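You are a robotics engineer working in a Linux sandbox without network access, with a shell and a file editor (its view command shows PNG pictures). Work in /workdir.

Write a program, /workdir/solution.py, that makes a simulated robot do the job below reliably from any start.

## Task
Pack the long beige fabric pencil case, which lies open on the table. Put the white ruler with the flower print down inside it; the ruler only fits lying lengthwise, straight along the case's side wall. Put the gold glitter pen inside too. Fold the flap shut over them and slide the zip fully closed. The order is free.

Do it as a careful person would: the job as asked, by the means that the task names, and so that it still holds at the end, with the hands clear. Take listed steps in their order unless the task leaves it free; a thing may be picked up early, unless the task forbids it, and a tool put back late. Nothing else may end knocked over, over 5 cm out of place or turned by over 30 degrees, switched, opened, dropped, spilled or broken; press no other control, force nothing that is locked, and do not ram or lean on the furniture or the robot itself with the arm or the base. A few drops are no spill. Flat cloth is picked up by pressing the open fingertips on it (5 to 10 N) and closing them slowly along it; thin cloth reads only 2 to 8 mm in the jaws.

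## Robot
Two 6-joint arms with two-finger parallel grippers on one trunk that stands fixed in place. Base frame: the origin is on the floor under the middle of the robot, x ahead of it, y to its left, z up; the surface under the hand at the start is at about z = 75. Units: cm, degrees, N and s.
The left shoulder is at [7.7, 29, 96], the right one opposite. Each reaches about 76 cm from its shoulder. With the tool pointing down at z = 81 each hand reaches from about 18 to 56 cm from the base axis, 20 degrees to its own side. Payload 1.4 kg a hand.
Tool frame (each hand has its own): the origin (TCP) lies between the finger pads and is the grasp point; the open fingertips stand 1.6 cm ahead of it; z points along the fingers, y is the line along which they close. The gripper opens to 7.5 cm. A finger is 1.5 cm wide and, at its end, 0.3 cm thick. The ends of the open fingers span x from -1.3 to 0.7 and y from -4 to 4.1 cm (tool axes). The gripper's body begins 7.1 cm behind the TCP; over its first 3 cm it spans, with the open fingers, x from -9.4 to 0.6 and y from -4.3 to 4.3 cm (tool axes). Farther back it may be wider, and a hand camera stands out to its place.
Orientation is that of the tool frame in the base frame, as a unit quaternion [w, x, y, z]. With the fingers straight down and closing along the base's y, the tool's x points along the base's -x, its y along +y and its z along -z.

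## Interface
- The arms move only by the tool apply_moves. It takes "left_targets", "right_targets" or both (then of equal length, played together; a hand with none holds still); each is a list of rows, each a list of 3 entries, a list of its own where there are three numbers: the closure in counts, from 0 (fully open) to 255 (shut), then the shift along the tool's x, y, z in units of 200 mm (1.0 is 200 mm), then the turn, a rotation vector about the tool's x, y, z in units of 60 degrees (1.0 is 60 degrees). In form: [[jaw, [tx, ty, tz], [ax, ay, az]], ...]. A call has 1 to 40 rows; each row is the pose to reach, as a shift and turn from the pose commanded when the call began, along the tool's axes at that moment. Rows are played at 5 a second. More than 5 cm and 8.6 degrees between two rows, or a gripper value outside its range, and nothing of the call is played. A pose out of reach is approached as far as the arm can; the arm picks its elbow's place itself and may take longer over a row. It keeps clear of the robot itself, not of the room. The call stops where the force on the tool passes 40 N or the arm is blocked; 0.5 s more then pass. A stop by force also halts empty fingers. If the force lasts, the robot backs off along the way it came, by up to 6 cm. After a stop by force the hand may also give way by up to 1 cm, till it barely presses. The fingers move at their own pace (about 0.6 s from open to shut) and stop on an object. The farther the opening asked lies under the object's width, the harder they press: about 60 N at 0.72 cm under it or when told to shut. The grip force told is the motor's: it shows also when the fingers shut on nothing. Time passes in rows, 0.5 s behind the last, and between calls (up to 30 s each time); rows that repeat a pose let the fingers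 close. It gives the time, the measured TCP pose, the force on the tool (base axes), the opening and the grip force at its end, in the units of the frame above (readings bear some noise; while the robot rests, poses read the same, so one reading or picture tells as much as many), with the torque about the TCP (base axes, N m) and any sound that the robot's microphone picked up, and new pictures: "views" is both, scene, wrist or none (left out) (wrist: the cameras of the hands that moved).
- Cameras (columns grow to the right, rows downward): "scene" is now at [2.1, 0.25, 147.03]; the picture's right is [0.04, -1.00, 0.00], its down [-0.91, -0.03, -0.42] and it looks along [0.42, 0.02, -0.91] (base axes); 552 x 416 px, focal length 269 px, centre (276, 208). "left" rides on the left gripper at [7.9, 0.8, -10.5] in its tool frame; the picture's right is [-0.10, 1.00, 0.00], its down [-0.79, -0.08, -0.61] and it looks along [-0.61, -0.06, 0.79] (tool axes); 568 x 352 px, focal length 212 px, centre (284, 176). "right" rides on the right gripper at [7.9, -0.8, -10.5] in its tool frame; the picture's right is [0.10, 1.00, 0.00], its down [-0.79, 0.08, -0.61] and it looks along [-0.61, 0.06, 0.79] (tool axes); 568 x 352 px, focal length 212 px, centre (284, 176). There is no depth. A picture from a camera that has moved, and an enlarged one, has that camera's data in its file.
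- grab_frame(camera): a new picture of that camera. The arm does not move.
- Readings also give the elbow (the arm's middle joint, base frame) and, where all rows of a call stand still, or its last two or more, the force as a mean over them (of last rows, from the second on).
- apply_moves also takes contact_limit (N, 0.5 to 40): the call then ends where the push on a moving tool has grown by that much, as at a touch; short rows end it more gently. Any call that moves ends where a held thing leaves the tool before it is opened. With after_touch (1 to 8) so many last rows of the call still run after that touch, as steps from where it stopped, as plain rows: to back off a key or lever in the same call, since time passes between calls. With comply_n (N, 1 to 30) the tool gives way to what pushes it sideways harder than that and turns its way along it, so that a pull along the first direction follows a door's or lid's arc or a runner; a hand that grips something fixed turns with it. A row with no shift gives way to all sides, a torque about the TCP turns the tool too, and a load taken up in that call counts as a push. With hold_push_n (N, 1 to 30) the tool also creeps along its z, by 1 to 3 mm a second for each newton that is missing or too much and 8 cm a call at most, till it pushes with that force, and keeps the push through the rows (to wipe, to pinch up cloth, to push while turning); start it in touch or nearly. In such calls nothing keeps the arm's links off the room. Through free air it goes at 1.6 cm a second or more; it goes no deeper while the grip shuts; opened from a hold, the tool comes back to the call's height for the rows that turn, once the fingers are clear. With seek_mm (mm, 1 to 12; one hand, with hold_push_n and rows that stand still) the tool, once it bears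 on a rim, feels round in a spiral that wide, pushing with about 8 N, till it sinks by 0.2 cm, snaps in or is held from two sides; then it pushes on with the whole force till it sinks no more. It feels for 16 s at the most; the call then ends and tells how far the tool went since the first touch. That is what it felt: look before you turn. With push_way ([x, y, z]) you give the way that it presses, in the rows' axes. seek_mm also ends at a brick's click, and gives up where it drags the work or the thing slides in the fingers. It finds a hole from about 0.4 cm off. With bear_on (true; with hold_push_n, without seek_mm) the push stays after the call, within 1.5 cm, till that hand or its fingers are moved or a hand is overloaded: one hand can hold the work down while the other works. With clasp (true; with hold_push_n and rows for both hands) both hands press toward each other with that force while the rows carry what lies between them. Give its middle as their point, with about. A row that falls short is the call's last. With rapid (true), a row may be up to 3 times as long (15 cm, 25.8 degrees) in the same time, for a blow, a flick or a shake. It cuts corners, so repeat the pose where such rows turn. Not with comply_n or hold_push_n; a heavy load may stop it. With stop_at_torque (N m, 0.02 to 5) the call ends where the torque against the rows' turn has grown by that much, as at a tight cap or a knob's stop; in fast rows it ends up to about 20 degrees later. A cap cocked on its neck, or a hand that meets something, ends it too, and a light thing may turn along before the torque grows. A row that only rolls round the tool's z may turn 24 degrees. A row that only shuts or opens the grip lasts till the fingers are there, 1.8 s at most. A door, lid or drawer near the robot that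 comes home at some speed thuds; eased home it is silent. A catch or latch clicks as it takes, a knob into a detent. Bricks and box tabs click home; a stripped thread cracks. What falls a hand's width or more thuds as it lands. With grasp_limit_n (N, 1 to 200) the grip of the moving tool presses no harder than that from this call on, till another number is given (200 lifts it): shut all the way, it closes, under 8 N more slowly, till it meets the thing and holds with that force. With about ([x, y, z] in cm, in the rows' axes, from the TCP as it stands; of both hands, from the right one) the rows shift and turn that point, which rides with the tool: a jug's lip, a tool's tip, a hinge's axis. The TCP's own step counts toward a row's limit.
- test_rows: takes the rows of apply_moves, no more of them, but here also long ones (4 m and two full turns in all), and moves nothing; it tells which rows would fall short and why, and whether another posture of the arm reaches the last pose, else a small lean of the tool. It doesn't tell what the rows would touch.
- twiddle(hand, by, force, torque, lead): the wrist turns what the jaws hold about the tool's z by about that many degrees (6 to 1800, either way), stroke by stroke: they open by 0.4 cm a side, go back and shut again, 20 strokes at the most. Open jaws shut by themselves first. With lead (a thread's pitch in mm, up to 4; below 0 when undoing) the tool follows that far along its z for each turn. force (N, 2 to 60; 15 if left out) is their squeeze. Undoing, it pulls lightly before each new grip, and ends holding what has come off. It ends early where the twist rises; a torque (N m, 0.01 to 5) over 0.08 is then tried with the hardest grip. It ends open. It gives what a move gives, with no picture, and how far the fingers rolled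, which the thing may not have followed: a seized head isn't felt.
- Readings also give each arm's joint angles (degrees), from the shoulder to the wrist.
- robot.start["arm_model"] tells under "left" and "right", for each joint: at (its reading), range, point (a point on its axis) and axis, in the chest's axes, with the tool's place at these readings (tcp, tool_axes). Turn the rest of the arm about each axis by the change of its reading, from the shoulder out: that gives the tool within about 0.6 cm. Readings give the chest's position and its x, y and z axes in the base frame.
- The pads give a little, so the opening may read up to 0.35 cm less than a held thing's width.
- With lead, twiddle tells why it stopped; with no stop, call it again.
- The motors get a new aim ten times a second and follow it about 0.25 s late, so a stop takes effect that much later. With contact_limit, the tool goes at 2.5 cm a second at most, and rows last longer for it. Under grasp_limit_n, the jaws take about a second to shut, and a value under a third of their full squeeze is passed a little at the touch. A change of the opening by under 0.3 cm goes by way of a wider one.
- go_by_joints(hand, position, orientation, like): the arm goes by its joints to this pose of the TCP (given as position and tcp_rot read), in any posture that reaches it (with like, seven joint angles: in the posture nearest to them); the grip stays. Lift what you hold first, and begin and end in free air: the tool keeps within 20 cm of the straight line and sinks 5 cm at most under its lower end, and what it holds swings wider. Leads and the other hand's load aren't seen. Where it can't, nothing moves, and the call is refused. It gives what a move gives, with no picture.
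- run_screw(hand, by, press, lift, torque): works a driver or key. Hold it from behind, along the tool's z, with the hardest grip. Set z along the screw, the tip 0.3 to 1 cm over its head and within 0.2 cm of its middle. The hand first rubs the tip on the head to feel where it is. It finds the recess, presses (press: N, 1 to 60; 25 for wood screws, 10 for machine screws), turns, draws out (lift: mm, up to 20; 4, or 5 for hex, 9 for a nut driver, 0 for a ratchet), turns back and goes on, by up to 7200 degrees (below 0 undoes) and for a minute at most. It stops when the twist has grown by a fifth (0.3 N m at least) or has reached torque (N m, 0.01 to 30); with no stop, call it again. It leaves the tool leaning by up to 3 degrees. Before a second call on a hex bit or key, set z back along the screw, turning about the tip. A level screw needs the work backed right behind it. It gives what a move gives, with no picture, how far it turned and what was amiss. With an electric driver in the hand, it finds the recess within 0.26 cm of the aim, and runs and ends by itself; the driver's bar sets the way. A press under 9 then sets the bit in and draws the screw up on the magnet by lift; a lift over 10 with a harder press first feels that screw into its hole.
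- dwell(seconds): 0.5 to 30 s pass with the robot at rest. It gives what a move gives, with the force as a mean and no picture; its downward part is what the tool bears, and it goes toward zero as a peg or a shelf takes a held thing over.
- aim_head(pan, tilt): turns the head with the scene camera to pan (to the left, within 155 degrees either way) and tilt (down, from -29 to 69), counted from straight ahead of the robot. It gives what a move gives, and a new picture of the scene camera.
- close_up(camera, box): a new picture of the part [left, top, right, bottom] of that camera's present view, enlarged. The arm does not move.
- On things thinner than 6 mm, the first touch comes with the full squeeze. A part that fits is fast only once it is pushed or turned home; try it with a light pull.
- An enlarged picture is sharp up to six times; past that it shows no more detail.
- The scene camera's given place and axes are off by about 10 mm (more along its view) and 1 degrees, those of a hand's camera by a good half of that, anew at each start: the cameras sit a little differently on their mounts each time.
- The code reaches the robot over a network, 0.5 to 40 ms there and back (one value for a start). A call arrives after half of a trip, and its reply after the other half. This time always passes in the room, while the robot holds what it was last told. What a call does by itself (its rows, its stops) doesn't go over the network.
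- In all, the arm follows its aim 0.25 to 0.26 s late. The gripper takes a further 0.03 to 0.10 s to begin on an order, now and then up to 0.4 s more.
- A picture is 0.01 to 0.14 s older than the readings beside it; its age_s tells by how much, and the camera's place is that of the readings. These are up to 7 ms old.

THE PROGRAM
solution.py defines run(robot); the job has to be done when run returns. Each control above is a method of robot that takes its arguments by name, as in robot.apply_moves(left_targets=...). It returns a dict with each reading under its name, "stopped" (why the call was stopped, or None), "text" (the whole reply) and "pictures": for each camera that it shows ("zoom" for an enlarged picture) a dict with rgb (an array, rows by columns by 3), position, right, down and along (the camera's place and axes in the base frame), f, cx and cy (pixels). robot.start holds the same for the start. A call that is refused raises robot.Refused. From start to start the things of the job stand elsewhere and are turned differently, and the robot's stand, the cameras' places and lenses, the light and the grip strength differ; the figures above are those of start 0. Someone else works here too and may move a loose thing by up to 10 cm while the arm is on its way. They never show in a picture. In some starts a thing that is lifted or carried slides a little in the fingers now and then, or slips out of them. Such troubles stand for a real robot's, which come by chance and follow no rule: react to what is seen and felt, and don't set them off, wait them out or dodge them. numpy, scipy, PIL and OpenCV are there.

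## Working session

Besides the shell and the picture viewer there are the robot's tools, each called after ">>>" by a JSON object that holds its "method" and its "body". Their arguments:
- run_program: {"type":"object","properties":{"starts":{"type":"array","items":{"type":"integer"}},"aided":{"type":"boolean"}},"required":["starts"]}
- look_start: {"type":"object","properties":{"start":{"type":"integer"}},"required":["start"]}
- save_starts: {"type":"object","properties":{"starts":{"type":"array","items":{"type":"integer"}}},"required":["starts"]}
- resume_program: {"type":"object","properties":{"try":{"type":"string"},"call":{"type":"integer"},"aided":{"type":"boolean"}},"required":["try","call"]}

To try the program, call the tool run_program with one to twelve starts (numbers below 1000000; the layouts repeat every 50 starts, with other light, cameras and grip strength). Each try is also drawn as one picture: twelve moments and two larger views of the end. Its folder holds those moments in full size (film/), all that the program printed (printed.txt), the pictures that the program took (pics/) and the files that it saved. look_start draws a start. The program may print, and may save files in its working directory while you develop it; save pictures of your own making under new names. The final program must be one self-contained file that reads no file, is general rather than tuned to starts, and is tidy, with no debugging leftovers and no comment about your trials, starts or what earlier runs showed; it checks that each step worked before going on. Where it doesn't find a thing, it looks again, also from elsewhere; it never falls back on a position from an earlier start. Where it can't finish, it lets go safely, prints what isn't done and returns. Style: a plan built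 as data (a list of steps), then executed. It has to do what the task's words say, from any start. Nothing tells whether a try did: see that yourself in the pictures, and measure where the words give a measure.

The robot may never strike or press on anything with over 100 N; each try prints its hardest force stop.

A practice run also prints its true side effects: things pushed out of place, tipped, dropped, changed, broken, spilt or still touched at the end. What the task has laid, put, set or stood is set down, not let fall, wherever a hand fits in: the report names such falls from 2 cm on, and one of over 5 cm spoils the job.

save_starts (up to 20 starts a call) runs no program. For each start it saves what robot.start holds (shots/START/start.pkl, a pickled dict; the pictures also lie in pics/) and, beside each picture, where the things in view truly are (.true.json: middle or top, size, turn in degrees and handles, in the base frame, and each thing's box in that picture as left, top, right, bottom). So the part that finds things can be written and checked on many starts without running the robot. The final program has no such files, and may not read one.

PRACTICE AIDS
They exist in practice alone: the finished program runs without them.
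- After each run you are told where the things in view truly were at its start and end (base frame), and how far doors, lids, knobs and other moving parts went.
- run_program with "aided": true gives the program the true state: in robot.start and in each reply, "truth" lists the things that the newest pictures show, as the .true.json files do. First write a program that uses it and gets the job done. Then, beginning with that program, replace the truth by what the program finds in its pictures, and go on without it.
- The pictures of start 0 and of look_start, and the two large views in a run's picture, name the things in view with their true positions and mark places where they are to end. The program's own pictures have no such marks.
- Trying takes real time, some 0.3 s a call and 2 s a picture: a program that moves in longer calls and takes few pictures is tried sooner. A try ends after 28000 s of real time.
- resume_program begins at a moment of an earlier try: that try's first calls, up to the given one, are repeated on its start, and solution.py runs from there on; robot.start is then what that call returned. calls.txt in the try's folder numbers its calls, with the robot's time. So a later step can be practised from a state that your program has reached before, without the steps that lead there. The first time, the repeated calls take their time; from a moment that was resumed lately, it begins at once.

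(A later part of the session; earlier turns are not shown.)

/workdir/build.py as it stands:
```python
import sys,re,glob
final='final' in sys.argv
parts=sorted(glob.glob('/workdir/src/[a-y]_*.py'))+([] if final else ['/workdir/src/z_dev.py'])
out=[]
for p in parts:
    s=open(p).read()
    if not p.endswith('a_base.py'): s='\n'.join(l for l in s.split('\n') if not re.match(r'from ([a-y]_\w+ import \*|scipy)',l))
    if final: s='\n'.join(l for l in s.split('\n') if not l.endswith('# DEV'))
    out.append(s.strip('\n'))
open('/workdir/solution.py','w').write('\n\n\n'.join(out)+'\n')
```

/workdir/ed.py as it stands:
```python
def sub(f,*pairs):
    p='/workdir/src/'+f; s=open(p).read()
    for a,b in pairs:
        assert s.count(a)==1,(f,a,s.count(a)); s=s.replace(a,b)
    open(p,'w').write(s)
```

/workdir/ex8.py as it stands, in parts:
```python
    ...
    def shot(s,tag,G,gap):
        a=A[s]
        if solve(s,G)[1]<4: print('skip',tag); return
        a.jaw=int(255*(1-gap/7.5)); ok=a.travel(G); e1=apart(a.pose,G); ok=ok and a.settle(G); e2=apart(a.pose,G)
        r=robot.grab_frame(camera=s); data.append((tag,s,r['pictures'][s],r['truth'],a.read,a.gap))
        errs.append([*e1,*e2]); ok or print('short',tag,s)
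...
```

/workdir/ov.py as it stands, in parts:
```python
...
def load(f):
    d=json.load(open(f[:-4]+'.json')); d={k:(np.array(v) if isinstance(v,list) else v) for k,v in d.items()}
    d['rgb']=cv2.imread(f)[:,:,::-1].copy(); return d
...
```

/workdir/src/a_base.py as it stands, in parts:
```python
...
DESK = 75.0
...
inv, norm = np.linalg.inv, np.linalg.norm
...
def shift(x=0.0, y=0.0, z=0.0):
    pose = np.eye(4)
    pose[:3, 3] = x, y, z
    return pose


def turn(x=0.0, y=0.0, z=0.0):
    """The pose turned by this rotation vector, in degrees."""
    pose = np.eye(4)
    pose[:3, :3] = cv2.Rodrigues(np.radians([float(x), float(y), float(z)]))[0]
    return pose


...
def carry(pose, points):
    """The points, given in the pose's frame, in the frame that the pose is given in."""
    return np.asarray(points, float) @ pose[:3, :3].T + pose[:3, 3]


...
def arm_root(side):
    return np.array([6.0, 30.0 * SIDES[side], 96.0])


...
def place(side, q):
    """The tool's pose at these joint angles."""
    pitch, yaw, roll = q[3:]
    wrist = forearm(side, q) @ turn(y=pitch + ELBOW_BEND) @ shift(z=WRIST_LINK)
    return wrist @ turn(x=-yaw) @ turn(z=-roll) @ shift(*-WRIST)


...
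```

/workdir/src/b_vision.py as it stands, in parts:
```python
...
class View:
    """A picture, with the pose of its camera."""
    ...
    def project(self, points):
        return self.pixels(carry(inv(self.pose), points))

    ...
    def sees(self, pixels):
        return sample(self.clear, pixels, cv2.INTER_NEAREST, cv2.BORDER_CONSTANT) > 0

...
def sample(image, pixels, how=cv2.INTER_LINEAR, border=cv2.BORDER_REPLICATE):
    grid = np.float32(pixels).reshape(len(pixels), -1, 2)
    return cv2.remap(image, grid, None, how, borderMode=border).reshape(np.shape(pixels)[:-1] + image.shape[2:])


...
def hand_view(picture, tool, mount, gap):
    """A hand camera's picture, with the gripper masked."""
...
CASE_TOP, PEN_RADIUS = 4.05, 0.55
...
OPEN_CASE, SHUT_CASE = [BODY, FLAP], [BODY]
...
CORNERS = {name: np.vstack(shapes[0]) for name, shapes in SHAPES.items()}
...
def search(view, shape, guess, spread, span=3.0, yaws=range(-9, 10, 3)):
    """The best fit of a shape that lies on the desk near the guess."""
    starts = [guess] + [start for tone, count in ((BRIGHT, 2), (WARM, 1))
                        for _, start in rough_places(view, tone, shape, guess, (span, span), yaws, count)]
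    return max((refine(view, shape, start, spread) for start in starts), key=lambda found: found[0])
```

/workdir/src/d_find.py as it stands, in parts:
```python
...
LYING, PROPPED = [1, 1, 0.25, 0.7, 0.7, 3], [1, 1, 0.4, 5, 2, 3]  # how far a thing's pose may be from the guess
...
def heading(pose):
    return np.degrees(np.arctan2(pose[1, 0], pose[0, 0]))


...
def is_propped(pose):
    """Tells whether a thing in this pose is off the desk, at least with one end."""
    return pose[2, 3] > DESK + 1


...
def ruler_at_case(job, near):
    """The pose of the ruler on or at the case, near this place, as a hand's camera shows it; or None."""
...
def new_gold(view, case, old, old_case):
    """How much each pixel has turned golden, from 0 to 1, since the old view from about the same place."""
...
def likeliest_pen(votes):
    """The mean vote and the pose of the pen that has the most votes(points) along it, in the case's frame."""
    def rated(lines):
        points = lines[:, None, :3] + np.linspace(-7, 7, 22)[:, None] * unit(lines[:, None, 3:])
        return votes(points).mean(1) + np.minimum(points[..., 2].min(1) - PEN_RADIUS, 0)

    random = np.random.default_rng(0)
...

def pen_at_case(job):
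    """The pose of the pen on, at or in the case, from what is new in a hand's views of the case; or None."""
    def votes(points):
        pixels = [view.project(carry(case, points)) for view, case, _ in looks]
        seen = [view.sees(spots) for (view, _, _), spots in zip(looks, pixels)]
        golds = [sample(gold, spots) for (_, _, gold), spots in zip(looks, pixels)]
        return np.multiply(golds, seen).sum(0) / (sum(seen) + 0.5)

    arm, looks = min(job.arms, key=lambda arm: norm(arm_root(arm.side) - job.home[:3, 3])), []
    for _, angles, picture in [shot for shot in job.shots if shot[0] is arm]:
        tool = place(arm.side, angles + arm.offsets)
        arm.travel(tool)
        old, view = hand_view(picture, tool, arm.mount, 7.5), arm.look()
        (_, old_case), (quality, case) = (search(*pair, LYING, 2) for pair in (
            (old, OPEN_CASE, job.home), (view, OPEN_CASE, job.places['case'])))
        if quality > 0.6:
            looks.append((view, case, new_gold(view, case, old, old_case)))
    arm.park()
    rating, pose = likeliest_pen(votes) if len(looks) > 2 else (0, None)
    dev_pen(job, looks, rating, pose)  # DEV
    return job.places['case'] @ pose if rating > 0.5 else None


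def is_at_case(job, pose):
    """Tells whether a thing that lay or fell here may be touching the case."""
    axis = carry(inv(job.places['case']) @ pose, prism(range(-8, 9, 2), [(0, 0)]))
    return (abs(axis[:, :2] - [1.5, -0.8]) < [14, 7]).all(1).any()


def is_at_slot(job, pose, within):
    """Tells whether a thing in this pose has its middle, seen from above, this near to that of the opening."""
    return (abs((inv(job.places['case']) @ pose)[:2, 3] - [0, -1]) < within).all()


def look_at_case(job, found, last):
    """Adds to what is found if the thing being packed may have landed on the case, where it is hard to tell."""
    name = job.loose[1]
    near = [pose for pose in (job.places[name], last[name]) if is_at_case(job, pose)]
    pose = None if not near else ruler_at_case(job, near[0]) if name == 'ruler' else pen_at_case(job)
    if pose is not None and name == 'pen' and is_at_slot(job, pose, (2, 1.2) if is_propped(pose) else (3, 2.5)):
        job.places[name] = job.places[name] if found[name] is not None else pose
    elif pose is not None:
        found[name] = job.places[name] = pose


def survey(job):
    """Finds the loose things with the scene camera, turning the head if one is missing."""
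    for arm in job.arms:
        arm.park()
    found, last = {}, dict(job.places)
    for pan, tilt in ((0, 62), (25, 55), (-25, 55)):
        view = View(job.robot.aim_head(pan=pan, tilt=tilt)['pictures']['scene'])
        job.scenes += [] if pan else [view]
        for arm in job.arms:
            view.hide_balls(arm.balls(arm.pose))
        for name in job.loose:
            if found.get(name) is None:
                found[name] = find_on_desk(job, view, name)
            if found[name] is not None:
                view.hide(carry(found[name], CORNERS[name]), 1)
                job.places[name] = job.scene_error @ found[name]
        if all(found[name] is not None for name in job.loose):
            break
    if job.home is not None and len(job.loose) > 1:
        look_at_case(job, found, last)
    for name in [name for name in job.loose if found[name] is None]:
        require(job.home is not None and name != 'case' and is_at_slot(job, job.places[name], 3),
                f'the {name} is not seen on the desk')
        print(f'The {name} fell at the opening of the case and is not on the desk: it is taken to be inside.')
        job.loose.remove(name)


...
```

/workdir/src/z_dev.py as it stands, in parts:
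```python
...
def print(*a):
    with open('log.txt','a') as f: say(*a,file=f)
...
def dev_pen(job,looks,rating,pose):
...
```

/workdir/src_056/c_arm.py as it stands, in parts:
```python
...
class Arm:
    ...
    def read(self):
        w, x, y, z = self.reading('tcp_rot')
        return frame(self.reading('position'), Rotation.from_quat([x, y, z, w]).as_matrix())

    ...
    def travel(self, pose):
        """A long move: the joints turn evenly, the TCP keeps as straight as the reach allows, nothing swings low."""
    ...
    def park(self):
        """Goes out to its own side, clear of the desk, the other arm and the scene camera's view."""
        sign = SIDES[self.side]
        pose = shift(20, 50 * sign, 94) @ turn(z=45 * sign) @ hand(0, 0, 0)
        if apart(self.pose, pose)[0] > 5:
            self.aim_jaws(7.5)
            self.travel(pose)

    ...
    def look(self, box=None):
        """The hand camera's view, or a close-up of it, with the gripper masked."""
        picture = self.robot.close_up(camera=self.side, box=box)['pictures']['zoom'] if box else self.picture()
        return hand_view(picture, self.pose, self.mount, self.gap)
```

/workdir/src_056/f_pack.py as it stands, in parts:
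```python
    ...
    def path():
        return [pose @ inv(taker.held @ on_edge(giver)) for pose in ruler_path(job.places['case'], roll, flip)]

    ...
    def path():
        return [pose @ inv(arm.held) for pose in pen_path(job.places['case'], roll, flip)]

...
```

View /workdir/m.png

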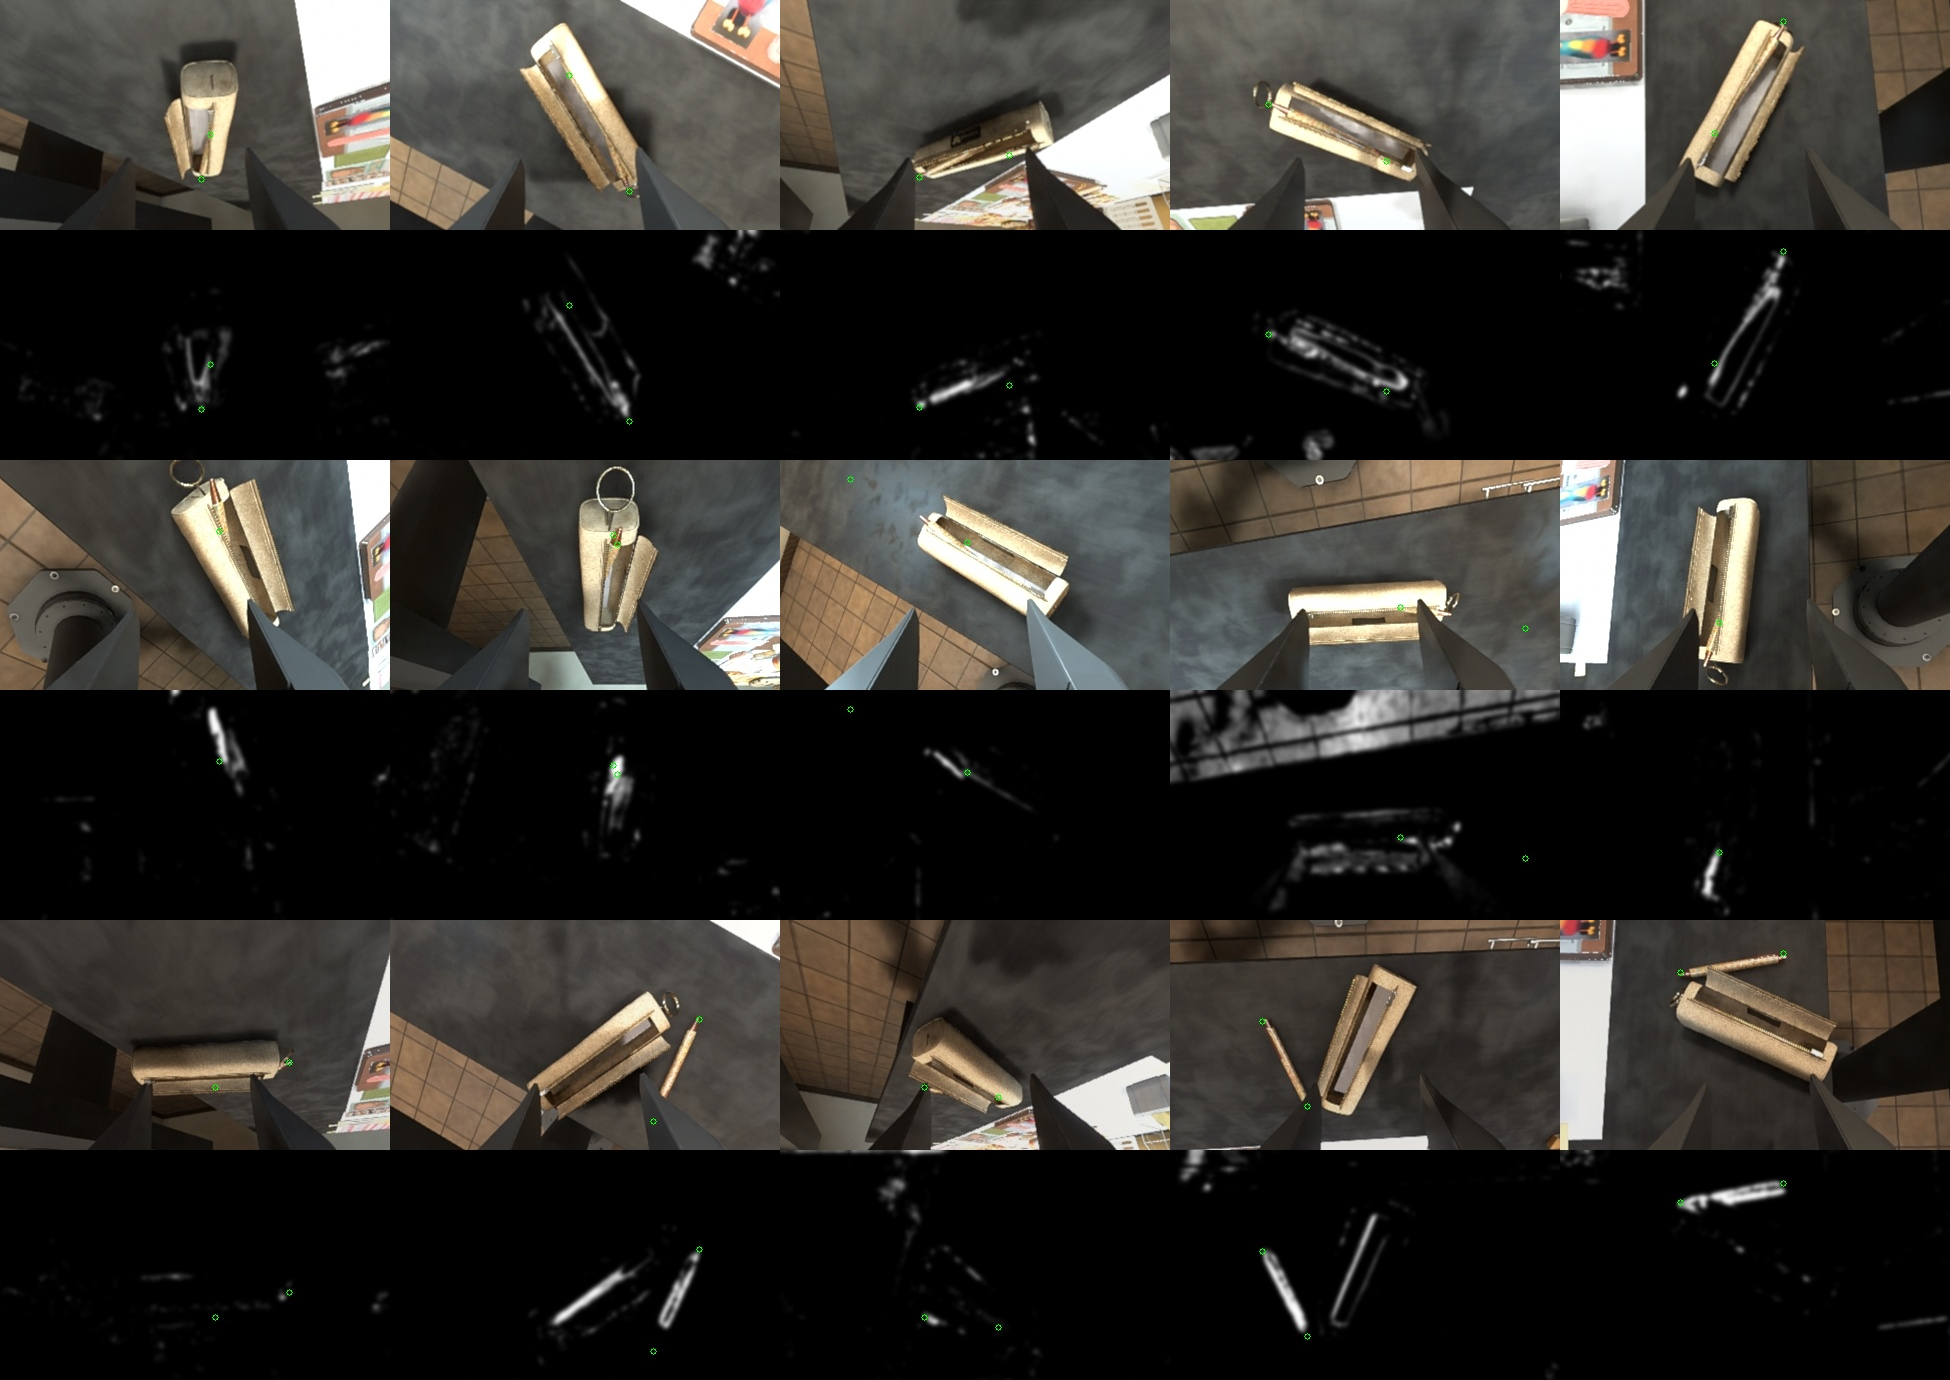

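```bash
cd /workdir && python - <<'EOF'
import glob,re
n=0
for f in sorted(glob.glob('runs/0[2-5]*/log.txt')):
    L=open(f).read().split('\n'); n+=sum('gripped' in l and '| pen' in l for l in L)
    for i,l in enumerate(L):
        if re.search(r'(Trying|TROUBLE).*(pen|ruler).*(slipped out|left the tool)',l) and 'zip' not in l:
            prev=[p for p in L[:i] if re.search(r'\] (gripped|lifted|over|in|met|taken) ',p)][-2:]
            nxt=[p for p in L[i:i+3] if ' at [' in p and 'in case' in p]
            what='pen' if 'pen' in l else 'ruler'
            print(f[5:-8],what,[re.search(r'\[\d+s\] \w+ \w gap [\d.]+',p).group(0) for p in prev],'row '+(re.search(r'row (\d+)',l) or [0,'-'])[1],[re.sub(r'\s+',' ',p.split('in case')[1])[:24] for p in nxt if what in p])
print(n)
EOF
```

```text
020_start103 ruler ['[85s] gripped l gap 3.03', '[88s] lifted l gap 3.03'] row 4 []
020_start106 ruler ['[88s] gripped l gap 3.03', '[91s] lifted l gap 3.03'] row 16 []
020_start111 ruler ['[82s] gripped l gap 3.00'] row 5 []
029_start106 ruler ['[91s] gripped l gap 3.01'] row 6 [' [-10.52 -11.56 0.1 ] z[']
029_start111 pen ['[141s] gripped r gap 1.00', '[144s] lifted r gap 0.00'] row - [' [10.32 17.81 0.6 ] z[0.']
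029_start160 pen ['[119s] in r gap 0.12', '[143s] gripped r gap 1.00'] row 6 [' [16.62 9.61 0.6 ] z[0. ']
029_start170 ruler ['[88s] lifted l gap 3.01', '[120s] gripped r gap 3.02'] row 7 [' [-5.67 16.19 0.1 ] z[0.']
031_start169 ruler ['[98s] gripped l gap 3.00'] row 6 [' [-3.16 21.8 0.1 ] z[0. ']
032_start205 ruler ['[96s] gripped l gap 3.02', '[98s] lifted l gap 3.02'] row 8 [' [12.79 -8.37 0.1 ] z[0.']
033_start212 ruler ['[95s] gripped l gap 3.01', '[97s] lifted l gap 3.01'] row 4 [' [-20.05 -11.7 0.1 ] z[0']
033_start216 ruler ['[99s] gripped l gap 3.03'] row 6 [' [-15.77 10.9 0.1 ] z[0.']
034_start229 ruler ['[97s] gripped l gap 3.01', '[99s] lifted l gap 3.01'] row 6 [' [18.02 2.88 0.1 ] z[0. ']
034_start241 pen ['[156s] gripped r gap 0.96', '[158s] lifted r gap 0.96'] row 7 [' [14.75 -8.46 0.5 ] z[0.']
035_start233 ruler ['[99s] gripped l gap 3.01', '[101s] lifted l gap 3.01'] row 13 [' [ 13.72 -25.1 0.1 ] z[0']Traceback (most recent call last):
  File "<stdin>", line 10, in <module>
AttributeError: 'NoneType' object has no attribute 'group'
```

```bash
cd /workdir && python - <<'EOF'
import glob,re
n=0
for f in sorted(glob.glob('runs/0[2-5]*/log.txt')):
    L=open(f).read().split('\n'); n+=sum('gripped' in l and '| pen' in l for l in L)
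    for i,l in enumerate(L):
        if re.search(r'(Trying|TROUBLE).*(pen ).*(slipped out|left the tool)',l) and 'zip' not in l:
            prev=[m.group(0) for p in L[:i] for m in [re.search(r'\[\d+s\] (gripped|lifted|over|in|met|taken) \w gap -?[\d.]+',p)] if m][-2:]
            nxt=[p for p in L[i:i+3] if ' at [' in p and 'in case' in p and 'pen' in p]
            print(f[5:-8],prev,'row '+(re.search(r'row (\d+)',l) or [0,'-'])[1],[re.sub(r'\s+',' ',p.split('in case')[1])[:24] for p in nxt])
print('pen grips',n)
EOF
```

```text
029_start111 ['[141s] gripped r gap 1.00', '[144s] lifted r gap 0.00'] row - [' [10.32 17.81 0.6 ] z[0.']
029_start160 ['[119s] in r gap 0.12', '[143s] gripped r gap 1.00'] row 6 [' [16.62 9.61 0.6 ] z[0. ']
034_start241 ['[156s] gripped r gap 0.96', '[158s] lifted r gap 0.96'] row 7 [' [14.75 -8.46 0.5 ] z[0.']
035_start233 ['[172s] in r gap 0.16', '[215s] gripped r gap 0.99'] row 7 [' [-4.54 14.72 0.6 ] z[0.']
035_start237 ['[261s] gripped r gap 0.97', '[263s] lifted r gap 0.43'] row - [' [11.26 20.26 1.1 ] z[0.']
035_start237 ['[290s] gripped r gap 0.97', '[292s] lifted r gap 0.00'] row - [' [13.34 19.02 0.6 ] z[-0']
036_start245 ['[165s] in r gap 0.09', '[190s] gripped r gap 0.98'] row 7 [' [-21.35 10.06 0.6 ] z[0']
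037_start264 ['[264s] in r gap 0.12', '[292s] gripped l gap 0.96'] row 6 [' [12.76 9.91 0.6 ] z[0. ']
037_start264 ['[347s] gripped l gap 0.97', '[350s] lifted l gap 0.00'] row - [' [20.23 9.37 0.6 ] z[-0.']
040_start396 ['[147s] gripped l gap 0.99', '[149s] lifted l gap 0.01'] row - [' [11.49 15.46 0.6 ] z[0.']
042_start570 ['[223s] gripped l gap 0.97', '[225s] lifted l gap 0.02'] row - [' [-14.01 22.01 0.6 ] z[0']
045_start770 ['[187s] gripped l gap 0.93', '[189s] lifted l gap 0.02'] row - [' [-22.93 23.74 0.5 ] z[-']
055_start21 ['[202s] in r gap 0.13', '[229s] gripped r gap 1.00'] row 7 [' [ -1.09 -12.6 0.6 ] z[0']
055_start33 ['[180s] lifted r gap 0.96', '[211s] gripped r gap 1.13'] row 7 [' [-1.39 5.87 0.5 ] z[0. ']
055_start44 ['[150s] gripped l gap 0.96', '[152s] lifted l gap 1.05'] row 4 [' [16.03 6.15 0.6 ] z[0. ']
055_start48 ['[176s] lifted r gap 1.00', '[236s] gripped l gap 0.97'] row 7 [' [ 0.98 -6.08 0.5 ] z[0.']
056_start57 ['[616s] gripped r gap 1.06', '[618s] lifted r gap 0.01'] row - []
056_start91 ['[293s] gripped r gap 1.01', '[295s] lifted r gap 0.02'] row - []
057_start16 ['[267s] gripped r gap 0.98', '[270s] lifted r gap 0.02'] row - [' [ 5. -12.4 0.5] z[0. 1.']
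057_start16 ['[493s] gripped r gap 0.96', '[495s] lifted r gap 0.01'] row - [' [ 8.31 -14.61 0.6 ] z[-']
pen grips 250
```

```bash
cd /workdir && cat > t79.py <<'EOF'
import sys,glob,pickle,time; sys.path.insert(0,'src')
from d_find import *
import os
if not os.path.exists('/tmp/looks.pkl'):
    R=pickle.load(open('/tmp/pens.pkl','rb')); out=[]
    for e in R:
        if e['tag']=='ref': continue
        ref=[r for r in R if r['run']==e['run']][0]; looks=[]
        for v,o in zip(e['views'],ref['views']):
            view,old=(hand_view(v['picture'],v['tool'],v['mount'],7.5) for v in (v,o))
            looks.append((None,view.clear,view.pose,view.f,view.centre,v['case'],np.uint8(255*new_gold(view,v['case'],old,o['case']))))
        out.append((e['run'],looks,carry(e['pen'],[0,0,.55]),heading(e['pen'])))
    for f in sorted(glob.glob('runs/05[789]_*/log.pkl')):
        for e in pickle.load(open(f,'rb')):
            if e['kind']=='penfit':
                c,t=e['truth']['pencil case'],e['truth']['glitter pen']; C=shift(*c['centre'])@turn(z=c['yaw'])@shift(z=-2)
                out.append((f[5:-8],[(None,)+l[1:] for l in e['looks']],carry(inv(C),t['centre']),t['yaw']-c['yaw']))
    pickle.dump(out,open('/tmp/looks.pkl','wb'))
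D=pickle.load(open('/tmp/looks.pkl','rb'))
K,N,OCC=1,.3,1
for a in sys.argv[1:]: exec(a)
def behind_case(eye, points):
    x, y, _ = np.moveaxis(points + (eye - points) * (3.6 - points[..., 2:]) / (eye[2] - points[..., 2:]), -1, 0)
    inside = (abs(points[..., :2]) < [9.2, 2.4]).all(-1)
    return (points[..., 2] < 3.6) & np.where(inside, (abs(x) > 7.9) | (abs(y + 1.6) > 1.7), (abs(x) < 9.2) & (abs(y + 0.6) < 3))
bad=0
for run,L,true,yaw in D:
    looks=[]
    for _,clear,pose,f,centre,case,m in L:
        v=View.__new__(View); v.clear,v.pose,v.f,v.centre=clear,inv(case)@pose,f,centre; looks.append((v,np.float32(m)/255))
    def votes(points):
        total,count=K*N,K
        for view,gold in looks:
            pixels=view.project(points); seen=view.sees(pixels)&~(behind_case(view.pose[:3,3],points)&bool(OCC))
            total,count=total+seen*sample(gold,pixels),count+seen
        return total/count
    r,pose=likeliest_pen(votes); c=carry(pose,[0,0,.55]); err=carry(turn(z=-yaw),c-true)
    b=(abs(err)>[2,.7,.6]).any(); bad+=b
    print(run,true.round(1),f'{r:.2f}',err.round(1),f'yaw {(heading(pose)-yaw+90)%180-90:.0f} tilt {np.degrees(np.arcsin(pose[2,0])):.0f}','BAD'*int(b))
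print(bad)
EOF
python t79.py
```

```text
53 [ 1.8 -7.8  0.5] 0.74 [-0.7  0.1  0. ] yaw 0 tilt 0 
53 [-1.4 -5.6  0.6] 0.79 [-0.7 -0.1 -0. ] yaw 0 tilt 0 
53 [ 1.4 -7.2  0.5] 0.62 [-0.8 -0.5  0. ] yaw -1 tilt 0 
53 [ 9.  -3.3  3.1] 0.73 [-0.3  0.1 -0.1] yaw -2 tilt -21 
53 [ 1.9 -7.1  0.6] 0.65 [-0.4 -0.1 -0. ] yaw 1 tilt 0 
53 [ 0.8 -7.1  0.5] 0.60 [-0.6 -0.1  0. ] yaw 1 tilt 0 
53 [ 3.8 -0.3  2.8] 0.68 [-0.2  0.2 -2.3] yaw 2 tilt 0 BAD
57 [  6.3 -10.7   0.5] 0.78 [-0.5  0.3  0. ] yaw -1 tilt 0 
57 [ 3.2 -1.2  4. ] 0.75 [-1.6  0.3  0.6] yaw -0 tilt 0 
57 [ 2.3 -8.3  3.3] 0.80 [-0.8 -0.1  0.3] yaw -2 tilt -26 
57 [-3.1 -8.   0.5] 0.73 [-0.5  0.2  0. ] yaw -0 tilt 0 
57 [-0.8  0.9  4.5] 0.69 [-0.5  0.2  0.1] yaw -1 tilt 0 
57 [ 5.6 -1.   4.1] 0.77 [-1.2  0.3  0.5] yaw 0 tilt 0 
62 [5.5 7.1 2.6] 0.80 [-1.  -0.1  0.4] yaw -1 tilt 20 
62 [14.6  2.1  0.5] 0.65 [-0.6  0.2  0. ] yaw -2 tilt 0 
62 [-2.2  7.   2.7] 0.82 [-0.7 -0.2  0.2] yaw -1 tilt 20 
62 [5.3 7.2 0.5] 0.77 [-0.3  0.3  0. ] yaw 1 tilt 0 
62 [ 0.1 -7.1  0.6] 0.70 [-1.  0. -0.] yaw 1 tilt 0 
62 [ 4.8 -9.5  0.5] 0.74 [-0.6  0.2  0. ] yaw -2 tilt 0 
62 [ 0.8 -5.7  0.5] 0.69 [-0.7  0.   0. ] yaw -1 tilt 0 
66 [ 0.7 -9.5  0.6] 0.70 [-0.8 -0.1 -0. ] yaw -2 tilt 0 
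66 [-0.4  7.5  0.5] 0.75 [-0.4  0.5  0. ] yaw -0 tilt 0 
66 [-3.2 -8.4  0.6] 0.70 [-0.6 -0.2 -0. ] yaw -2 tilt 0 
66 [3.8 1.8 4.6] 0.73 [-0.9  0.4  0. ] yaw -0 tilt 0 
71 [-4.7 -4.6  0.5] 0.72 [-0.4 -0.1  0. ] yaw 0 tilt 0 
71 [-4.7  0.8  4.5] 0.68 [-0.3  0.1  0.1] yaw 1 tilt 0 
76 [1.3 1.  4.6] 0.70 [-0.4 -0.1  0. ] yaw 1 tilt 0 
79 [-6.2  1.3  4.6] 0.62 [-0.4  0.   0. ] yaw 2 tilt 0 
79 [  2.9  20.5 -71.5] 0.35 [-12.7  -6.   76.6] yaw 81 tilt -41 BAD
83 [ 5.  -2.9  5.2] 0.70 [-0.8  0.2 -0.3] yaw -1 tilt -5 
83 [4.6 1.6 4.6] 0.68 [-0.6 -0.1  0. ] yaw 1 tilt 0 
87 [ 5.7 -0.9  3.2] 0.66 [-0.9 -0.1 -0.1] yaw 0 tilt 13 
87 [ 90.  -24.  -74.4] 0.51 [-35.6 -86.8  75. ] yaw 84 tilt 0 BAD
91 [4.6 5.2 0.5] 0.83 [-0.8 -0.3  0. ] yaw 2 tilt 0 
91 [7.7 3.7 4.1] 0.65 [-0.7  0.3 -0.5] yaw -3 tilt 22 
91 [0.2 4.3 0.5] 0.80 [-0.5 -0.3  0. ] yaw 1 tilt 0 
94 [14.2 -6.1  0.6] 0.75 [-0.6 -0.4 -0. ] yaw 1 tilt 0 
94 [-5.7 -0.2  3.1] 0.72 [-0.7  0.3 -0.5] yaw -1 tilt -14 
94 [-0.9 -4.7  0.6] 0.82 [-0.5  0.3 -0. ] yaw 0 tilt 0 
057_start12 [ 6.7 -3.6  0.5] 0.69 [-0.2 -0.2  0.1] yaw -1 tilt 0 
057_start12 [ 6.7 -3.6  0.5] 0.65 [-0.2  0.4  0.1] yaw 0 tilt 0 
057_start12 [3.  0.4 2.5] 0.47 [-0.9  0.4 -2. ] yaw 17 tilt 0 BAD
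057_start16 [  4.6 -10.1   2.6] 0.81 [-1.  -0.1  0.3] yaw -1 tilt 19 
057_start16 [  3.9 -10.2   0.5] 0.69 [-0.6 -0.1  0.1] yaw -1 tilt 0 
057_start16 [  5.  -12.4   0.5] 0.69 [-0.8 -0.3  0.1] yaw -0 tilt 0 
057_start16 [ 1.4 -6.6  0.6] 0.69 [-0.5  0.2 -0. ] yaw -1 tilt 0 
057_start16 [ 1.8 -5.2  0.5] 0.62 [-0.7 -0.1  0.1] yaw -0 tilt 0 
057_start21 [-3.1 -8.6  3.1] 0.74 [-0.5  0.2  0. ] yaw -1 tilt -22 
057_start21 [-2.   1.5  1. ] 0.60 [-1.5  0.  -0.4] yaw 3 tilt 0 
057_start25 [ 7.4 -7.6  0.6] 0.49 [-0.7 -0.3 -0. ] yaw 1 tilt 0 
057_start25 [ 4.4 -6.8  0.5] 0.65 [-0.6 -0.   0.1] yaw -1 tilt 0 
057_start29 [-7.2 -8.4  0.5] 0.58 [-0.6  0.6  0.1] yaw 2 tilt 0 
057_start29 [3.5 0.1 2.7] 0.43 [6.1 0.2 2.7] yaw 16 tilt -44 BAD
057_start29 [3.5 0.1 2.7] 0.43 [6.2 0.2 2.8] yaw 17 tilt -45 BAD
057_start29 [3.5 0.1 2.7] 0.42 [6.2 0.2 2.7] yaw 15 tilt -44 BAD
057_start29 [3.5 0.1 2.7] 0.42 [6.2 0.3 2.8] yaw 16 tilt 44 BAD
057_start33 [-3.7  5.2  0.6] 0.83 [-0.4 -0.2 -0. ] yaw 2 tilt 0 
057_start33 [ 0.4 -1.5  0.9] 0.55 [ 1.5 -1.  -0.4] yaw 1 tilt 0 BAD
057_start37 [2.1 0.8 4.6] 0.67 [-0.6 -0.4  0. ] yaw -1 tilt -2 
057_start37 [0.8 1.4 0.8] 0.46 [0.2 0.3 1.3] yaw -8 tilt 12 BAD
057_start48 [ 7.  -1.7  3.9] 0.74 [-1.2  0.1 -0. ] yaw 6 tilt -16 
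057_start48 [ 7.2 -1.2  4. ] 0.67 [-0.8  0.2  0.1] yaw 2 tilt -15 
057_start48 [0.6 0.7 1. ] 0.64 [-0.8  0.2 -0.4] yaw 0 tilt 0 
10
```

```bash
cd /workdir && python - <<'EOF'
from ed import sub
s=open('src/d_find.py').read()
a=s.index('def pen_at_case'); b=s.index('def is_at_case')
s=s[:a]+'''def behind_case(eye, points):
    """Tells, in the case's frame, which of the points it hides from the eye."""
    x, y, _ = np.moveaxis(points + (eye - points) * (3.6 - points[..., 2:]) / (eye[2] - points[..., 2:]), -1, 0)
    through_slot, over_case = (abs(x) < 7.9) & (abs(y + 1.6) < 1.7), (abs(x) < 9.2) & (abs(y + 0.6) < 3)
    return (points[..., 2] < 3.6) & np.where((abs(points[..., :2]) < [9.2, 2.4]).all(-1), ~through_slot, over_case)


def pen_at_case(job):
    """The pose of the pen on, at or in the case, from what is new in a hand's views of the case; or None."""
    def votes(points):
        total, count = 0.3, 1
        for view, case, gold in looks:
            pixels = view.project(carry(case, points))
            seen = view.sees(pixels) & ~behind_case(carry(inv(case), view.pose[:3, 3]), points)
            total, count = total + seen * sample(gold, pixels), count + seen
        return total / count

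    arm, looks = min(job.arms, key=lambda arm: norm(arm_root(arm.side) - job.home[:3, 3])), []
    for _, angles, picture in [shot for shot in job.shots if shot[0] is arm]:
        tool = place(arm.side, angles + arm.offsets)
        arm.travel(tool)
        old, view = hand_view(picture, tool, arm.mount, 7.5), arm.look()
        _, old_case = search(old, OPEN_CASE, job.home, LYING, 2)
        quality, case = search(view, OPEN_CASE, job.places['case'], LYING, 2)
        if quality > 0.6:
            looks.append((view, case, new_gold(view, case, old, old_case)))
    arm.park()
    rating, pose = likeliest_pen(votes)
    dev_pen(job, looks, rating, pose if looks else None)  # DEV
    return job.places['case'] @ pose if rating > 0.55 else None


'''+s[b:]
a=s.index('def look_at_case'); b=s.index('def survey')
s=s[:a]+'''def look_at_case(job, found, last):
    """Mends what the scene camera has found, if the thing being packed may have landed on the case or behind it."""
    if 'ruler' in job.loose:
        near = [pose for pose in (job.places['ruler'], last['ruler']) if is_at_case(job, pose)]
        pose = ruler_at_case(job, near[0]) if near else None
        if pose is not None:
            found['ruler'] = job.places['ruler'] = pose
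    elif 'pen' in job.loose and (found['pen'] is None or is_propped(last['pen']) and is_at_case(job, last['pen'])):
        pose = pen_at_case(job)
        if pose is not None and not is_at_slot(job, pose, (1.5, 1.2) if is_propped(pose) else 3):
            found['pen'] = job.places['pen'] = pose
        elif pose is not None and found['pen'] is None:
            job.places['pen'] = pose


'''+s[b:]
open('src/d_find.py','w').write(s)
sub('d_find.py',("        return votes(points).mean(1) + np.minimum(points[..., 2].min(1) - PEN_RADIUS, 0)\n",
"        return votes(points).mean(1) - abs(points[..., 2] - points[..., 2].clip(PEN_RADIUS, 7)).max(1)\n"))
EOF
python t79.py | grep -v "0.[56]\] 0.[678]. .*0 $"
```

```text
53 [ 9.  -3.3  3.1] 0.73 [-0.3  0.1 -0.1] yaw -2 tilt -21 
53 [ 3.8 -0.3  2.8] 0.68 [-0.2  0.2 -2.3] yaw 2 tilt 0 BAD
57 [ 3.2 -1.2  4. ] 0.75 [-1.6  0.3  0.6] yaw -0 tilt 0 
57 [ 2.3 -8.3  3.3] 0.80 [-0.9 -0.1  0.3] yaw -2 tilt -25 
57 [-0.8  0.9  4.5] 0.69 [-0.5  0.2  0.1] yaw -1 tilt 0 
57 [ 5.6 -1.   4.1] 0.77 [-1.2  0.3  0.5] yaw 0 tilt 0 
62 [5.5 7.1 2.6] 0.80 [-1.  -0.1  0.4] yaw -1 tilt 20 
62 [-2.2  7.   2.7] 0.82 [-0.7 -0.2  0.2] yaw -1 tilt 20 
66 [3.8 1.8 4.6] 0.73 [-0.9  0.4  0. ] yaw -0 tilt 0 
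71 [-4.7  0.8  4.5] 0.68 [-0.3  0.1  0.1] yaw 1 tilt 0 
76 [1.3 1.  4.6] 0.70 [-0.4 -0.1  0. ] yaw 1 tilt 0 
79 [-6.2  1.3  4.6] 0.62 [-0.4  0.1  0. ] yaw 1 tilt 0 
79 [  2.9  20.5 -71.5] 0.31 [-18.8  15.1  73.6] yaw 56 tilt -10 BAD
83 [ 5.  -2.9  5.2] 0.70 [-0.8  0.2 -0.3] yaw -1 tilt -5 
83 [4.6 1.6 4.6] 0.68 [-0.6 -0.1  0. ] yaw 1 tilt 0 
87 [ 5.7 -0.9  3.2] 0.66 [-0.9 -0.1 -0.1] yaw 0 tilt 13 
87 [ 90.  -24.  -74.4] 0.51 [-35.6 -86.8  75. ] yaw 84 tilt 0 BAD
91 [7.7 3.7 4.1] 0.65 [-0.7  0.3 -0.5] yaw -3 tilt 22 
94 [-5.7 -0.2  3.1] 0.72 [-0.7  0.3 -0.5] yaw -1 tilt -14 
057_start12 [3.  0.4 2.5] 0.47 [-0.9  0.4 -2. ] yaw 17 tilt 0 BAD
057_start16 [  4.6 -10.1   2.6] 0.81 [-1.  -0.1  0.3] yaw -1 tilt 19 
057_start21 [-3.1 -8.6  3.1] 0.74 [-0.6  0.2  0. ] yaw -1 tilt 22 
057_start21 [-2.   1.5  1. ] 0.60 [-1.5  0.  -0.4] yaw 3 tilt 0 
057_start25 [ 7.4 -7.6  0.6] 0.49 [-0.7 -0.3 -0. ] yaw 1 tilt 0 
057_start29 [-7.2 -8.4  0.5] 0.58 [-0.6  0.6  0.1] yaw 2 tilt 0 
057_start29 [3.5 0.1 2.7] 0.39 [-0.7 -0.3 -0.4] yaw -1 tilt -14 
057_start29 [3.5 0.1 2.7] 0.40 [-1.2 -0.  -0.4] yaw -4 tilt 12 
057_start29 [3.5 0.1 2.7] 0.38 [-1.3 -0.  -0.4] yaw -4 tilt -12 
057_start29 [3.5 0.1 2.7] 0.39 [-1.3 -0.1 -0.4] yaw -4 tilt -12 
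057_start33 [ 0.4 -1.5  0.9] 0.55 [ 1.5 -1.  -0.4] yaw 1 tilt 0 BAD
057_start37 [2.1 0.8 4.6] 0.67 [-0.6 -0.4  0. ] yaw -1 tilt -2 
057_start37 [0.8 1.4 0.8] 0.46 [0.2 0.3 1.3] yaw -8 tilt 12 BAD
057_start48 [ 7.  -1.7  3.9] 0.74 [-1.2  0.1 -0. ] yaw 6 tilt -16 
057_start48 [ 7.2 -1.2  4. ] 0.67 [-0.8  0.2  0.1] yaw 2 tilt -15 
057_start48 [0.6 0.7 1. ] 0.64 [-0.8  0.2 -0.4] yaw 0 tilt 0 
6
```

```bash
cd /workdir && python - <<'EOF'
from ed import sub
sub('d_find.py',("""        pose = pen_at_case(job)
        if pose is not None and not is_at_slot(job, pose, (1.5, 1.2) if is_propped(pose) else 3):
            found['pen'] = job.places['pen'] = pose
        elif pose is not None and found['pen'] is None:
            job.places['pen'] = pose
""","""        pose = pen_at_case(job)
        if pose is None:
            return
        low = carry(pose, CORNERS['pen'])[:, 2].max() < DESK + CASE_TOP
        if not is_at_slot(job, pose, 3 if low else (1.5, 1.2)):
            found['pen'] = job.places['pen'] = pose
        elif found['pen'] is None:
            job.places['pen'] = pose
"""))
EOF
python build.py && python -c "import solution"
```

```text
(no output)
```

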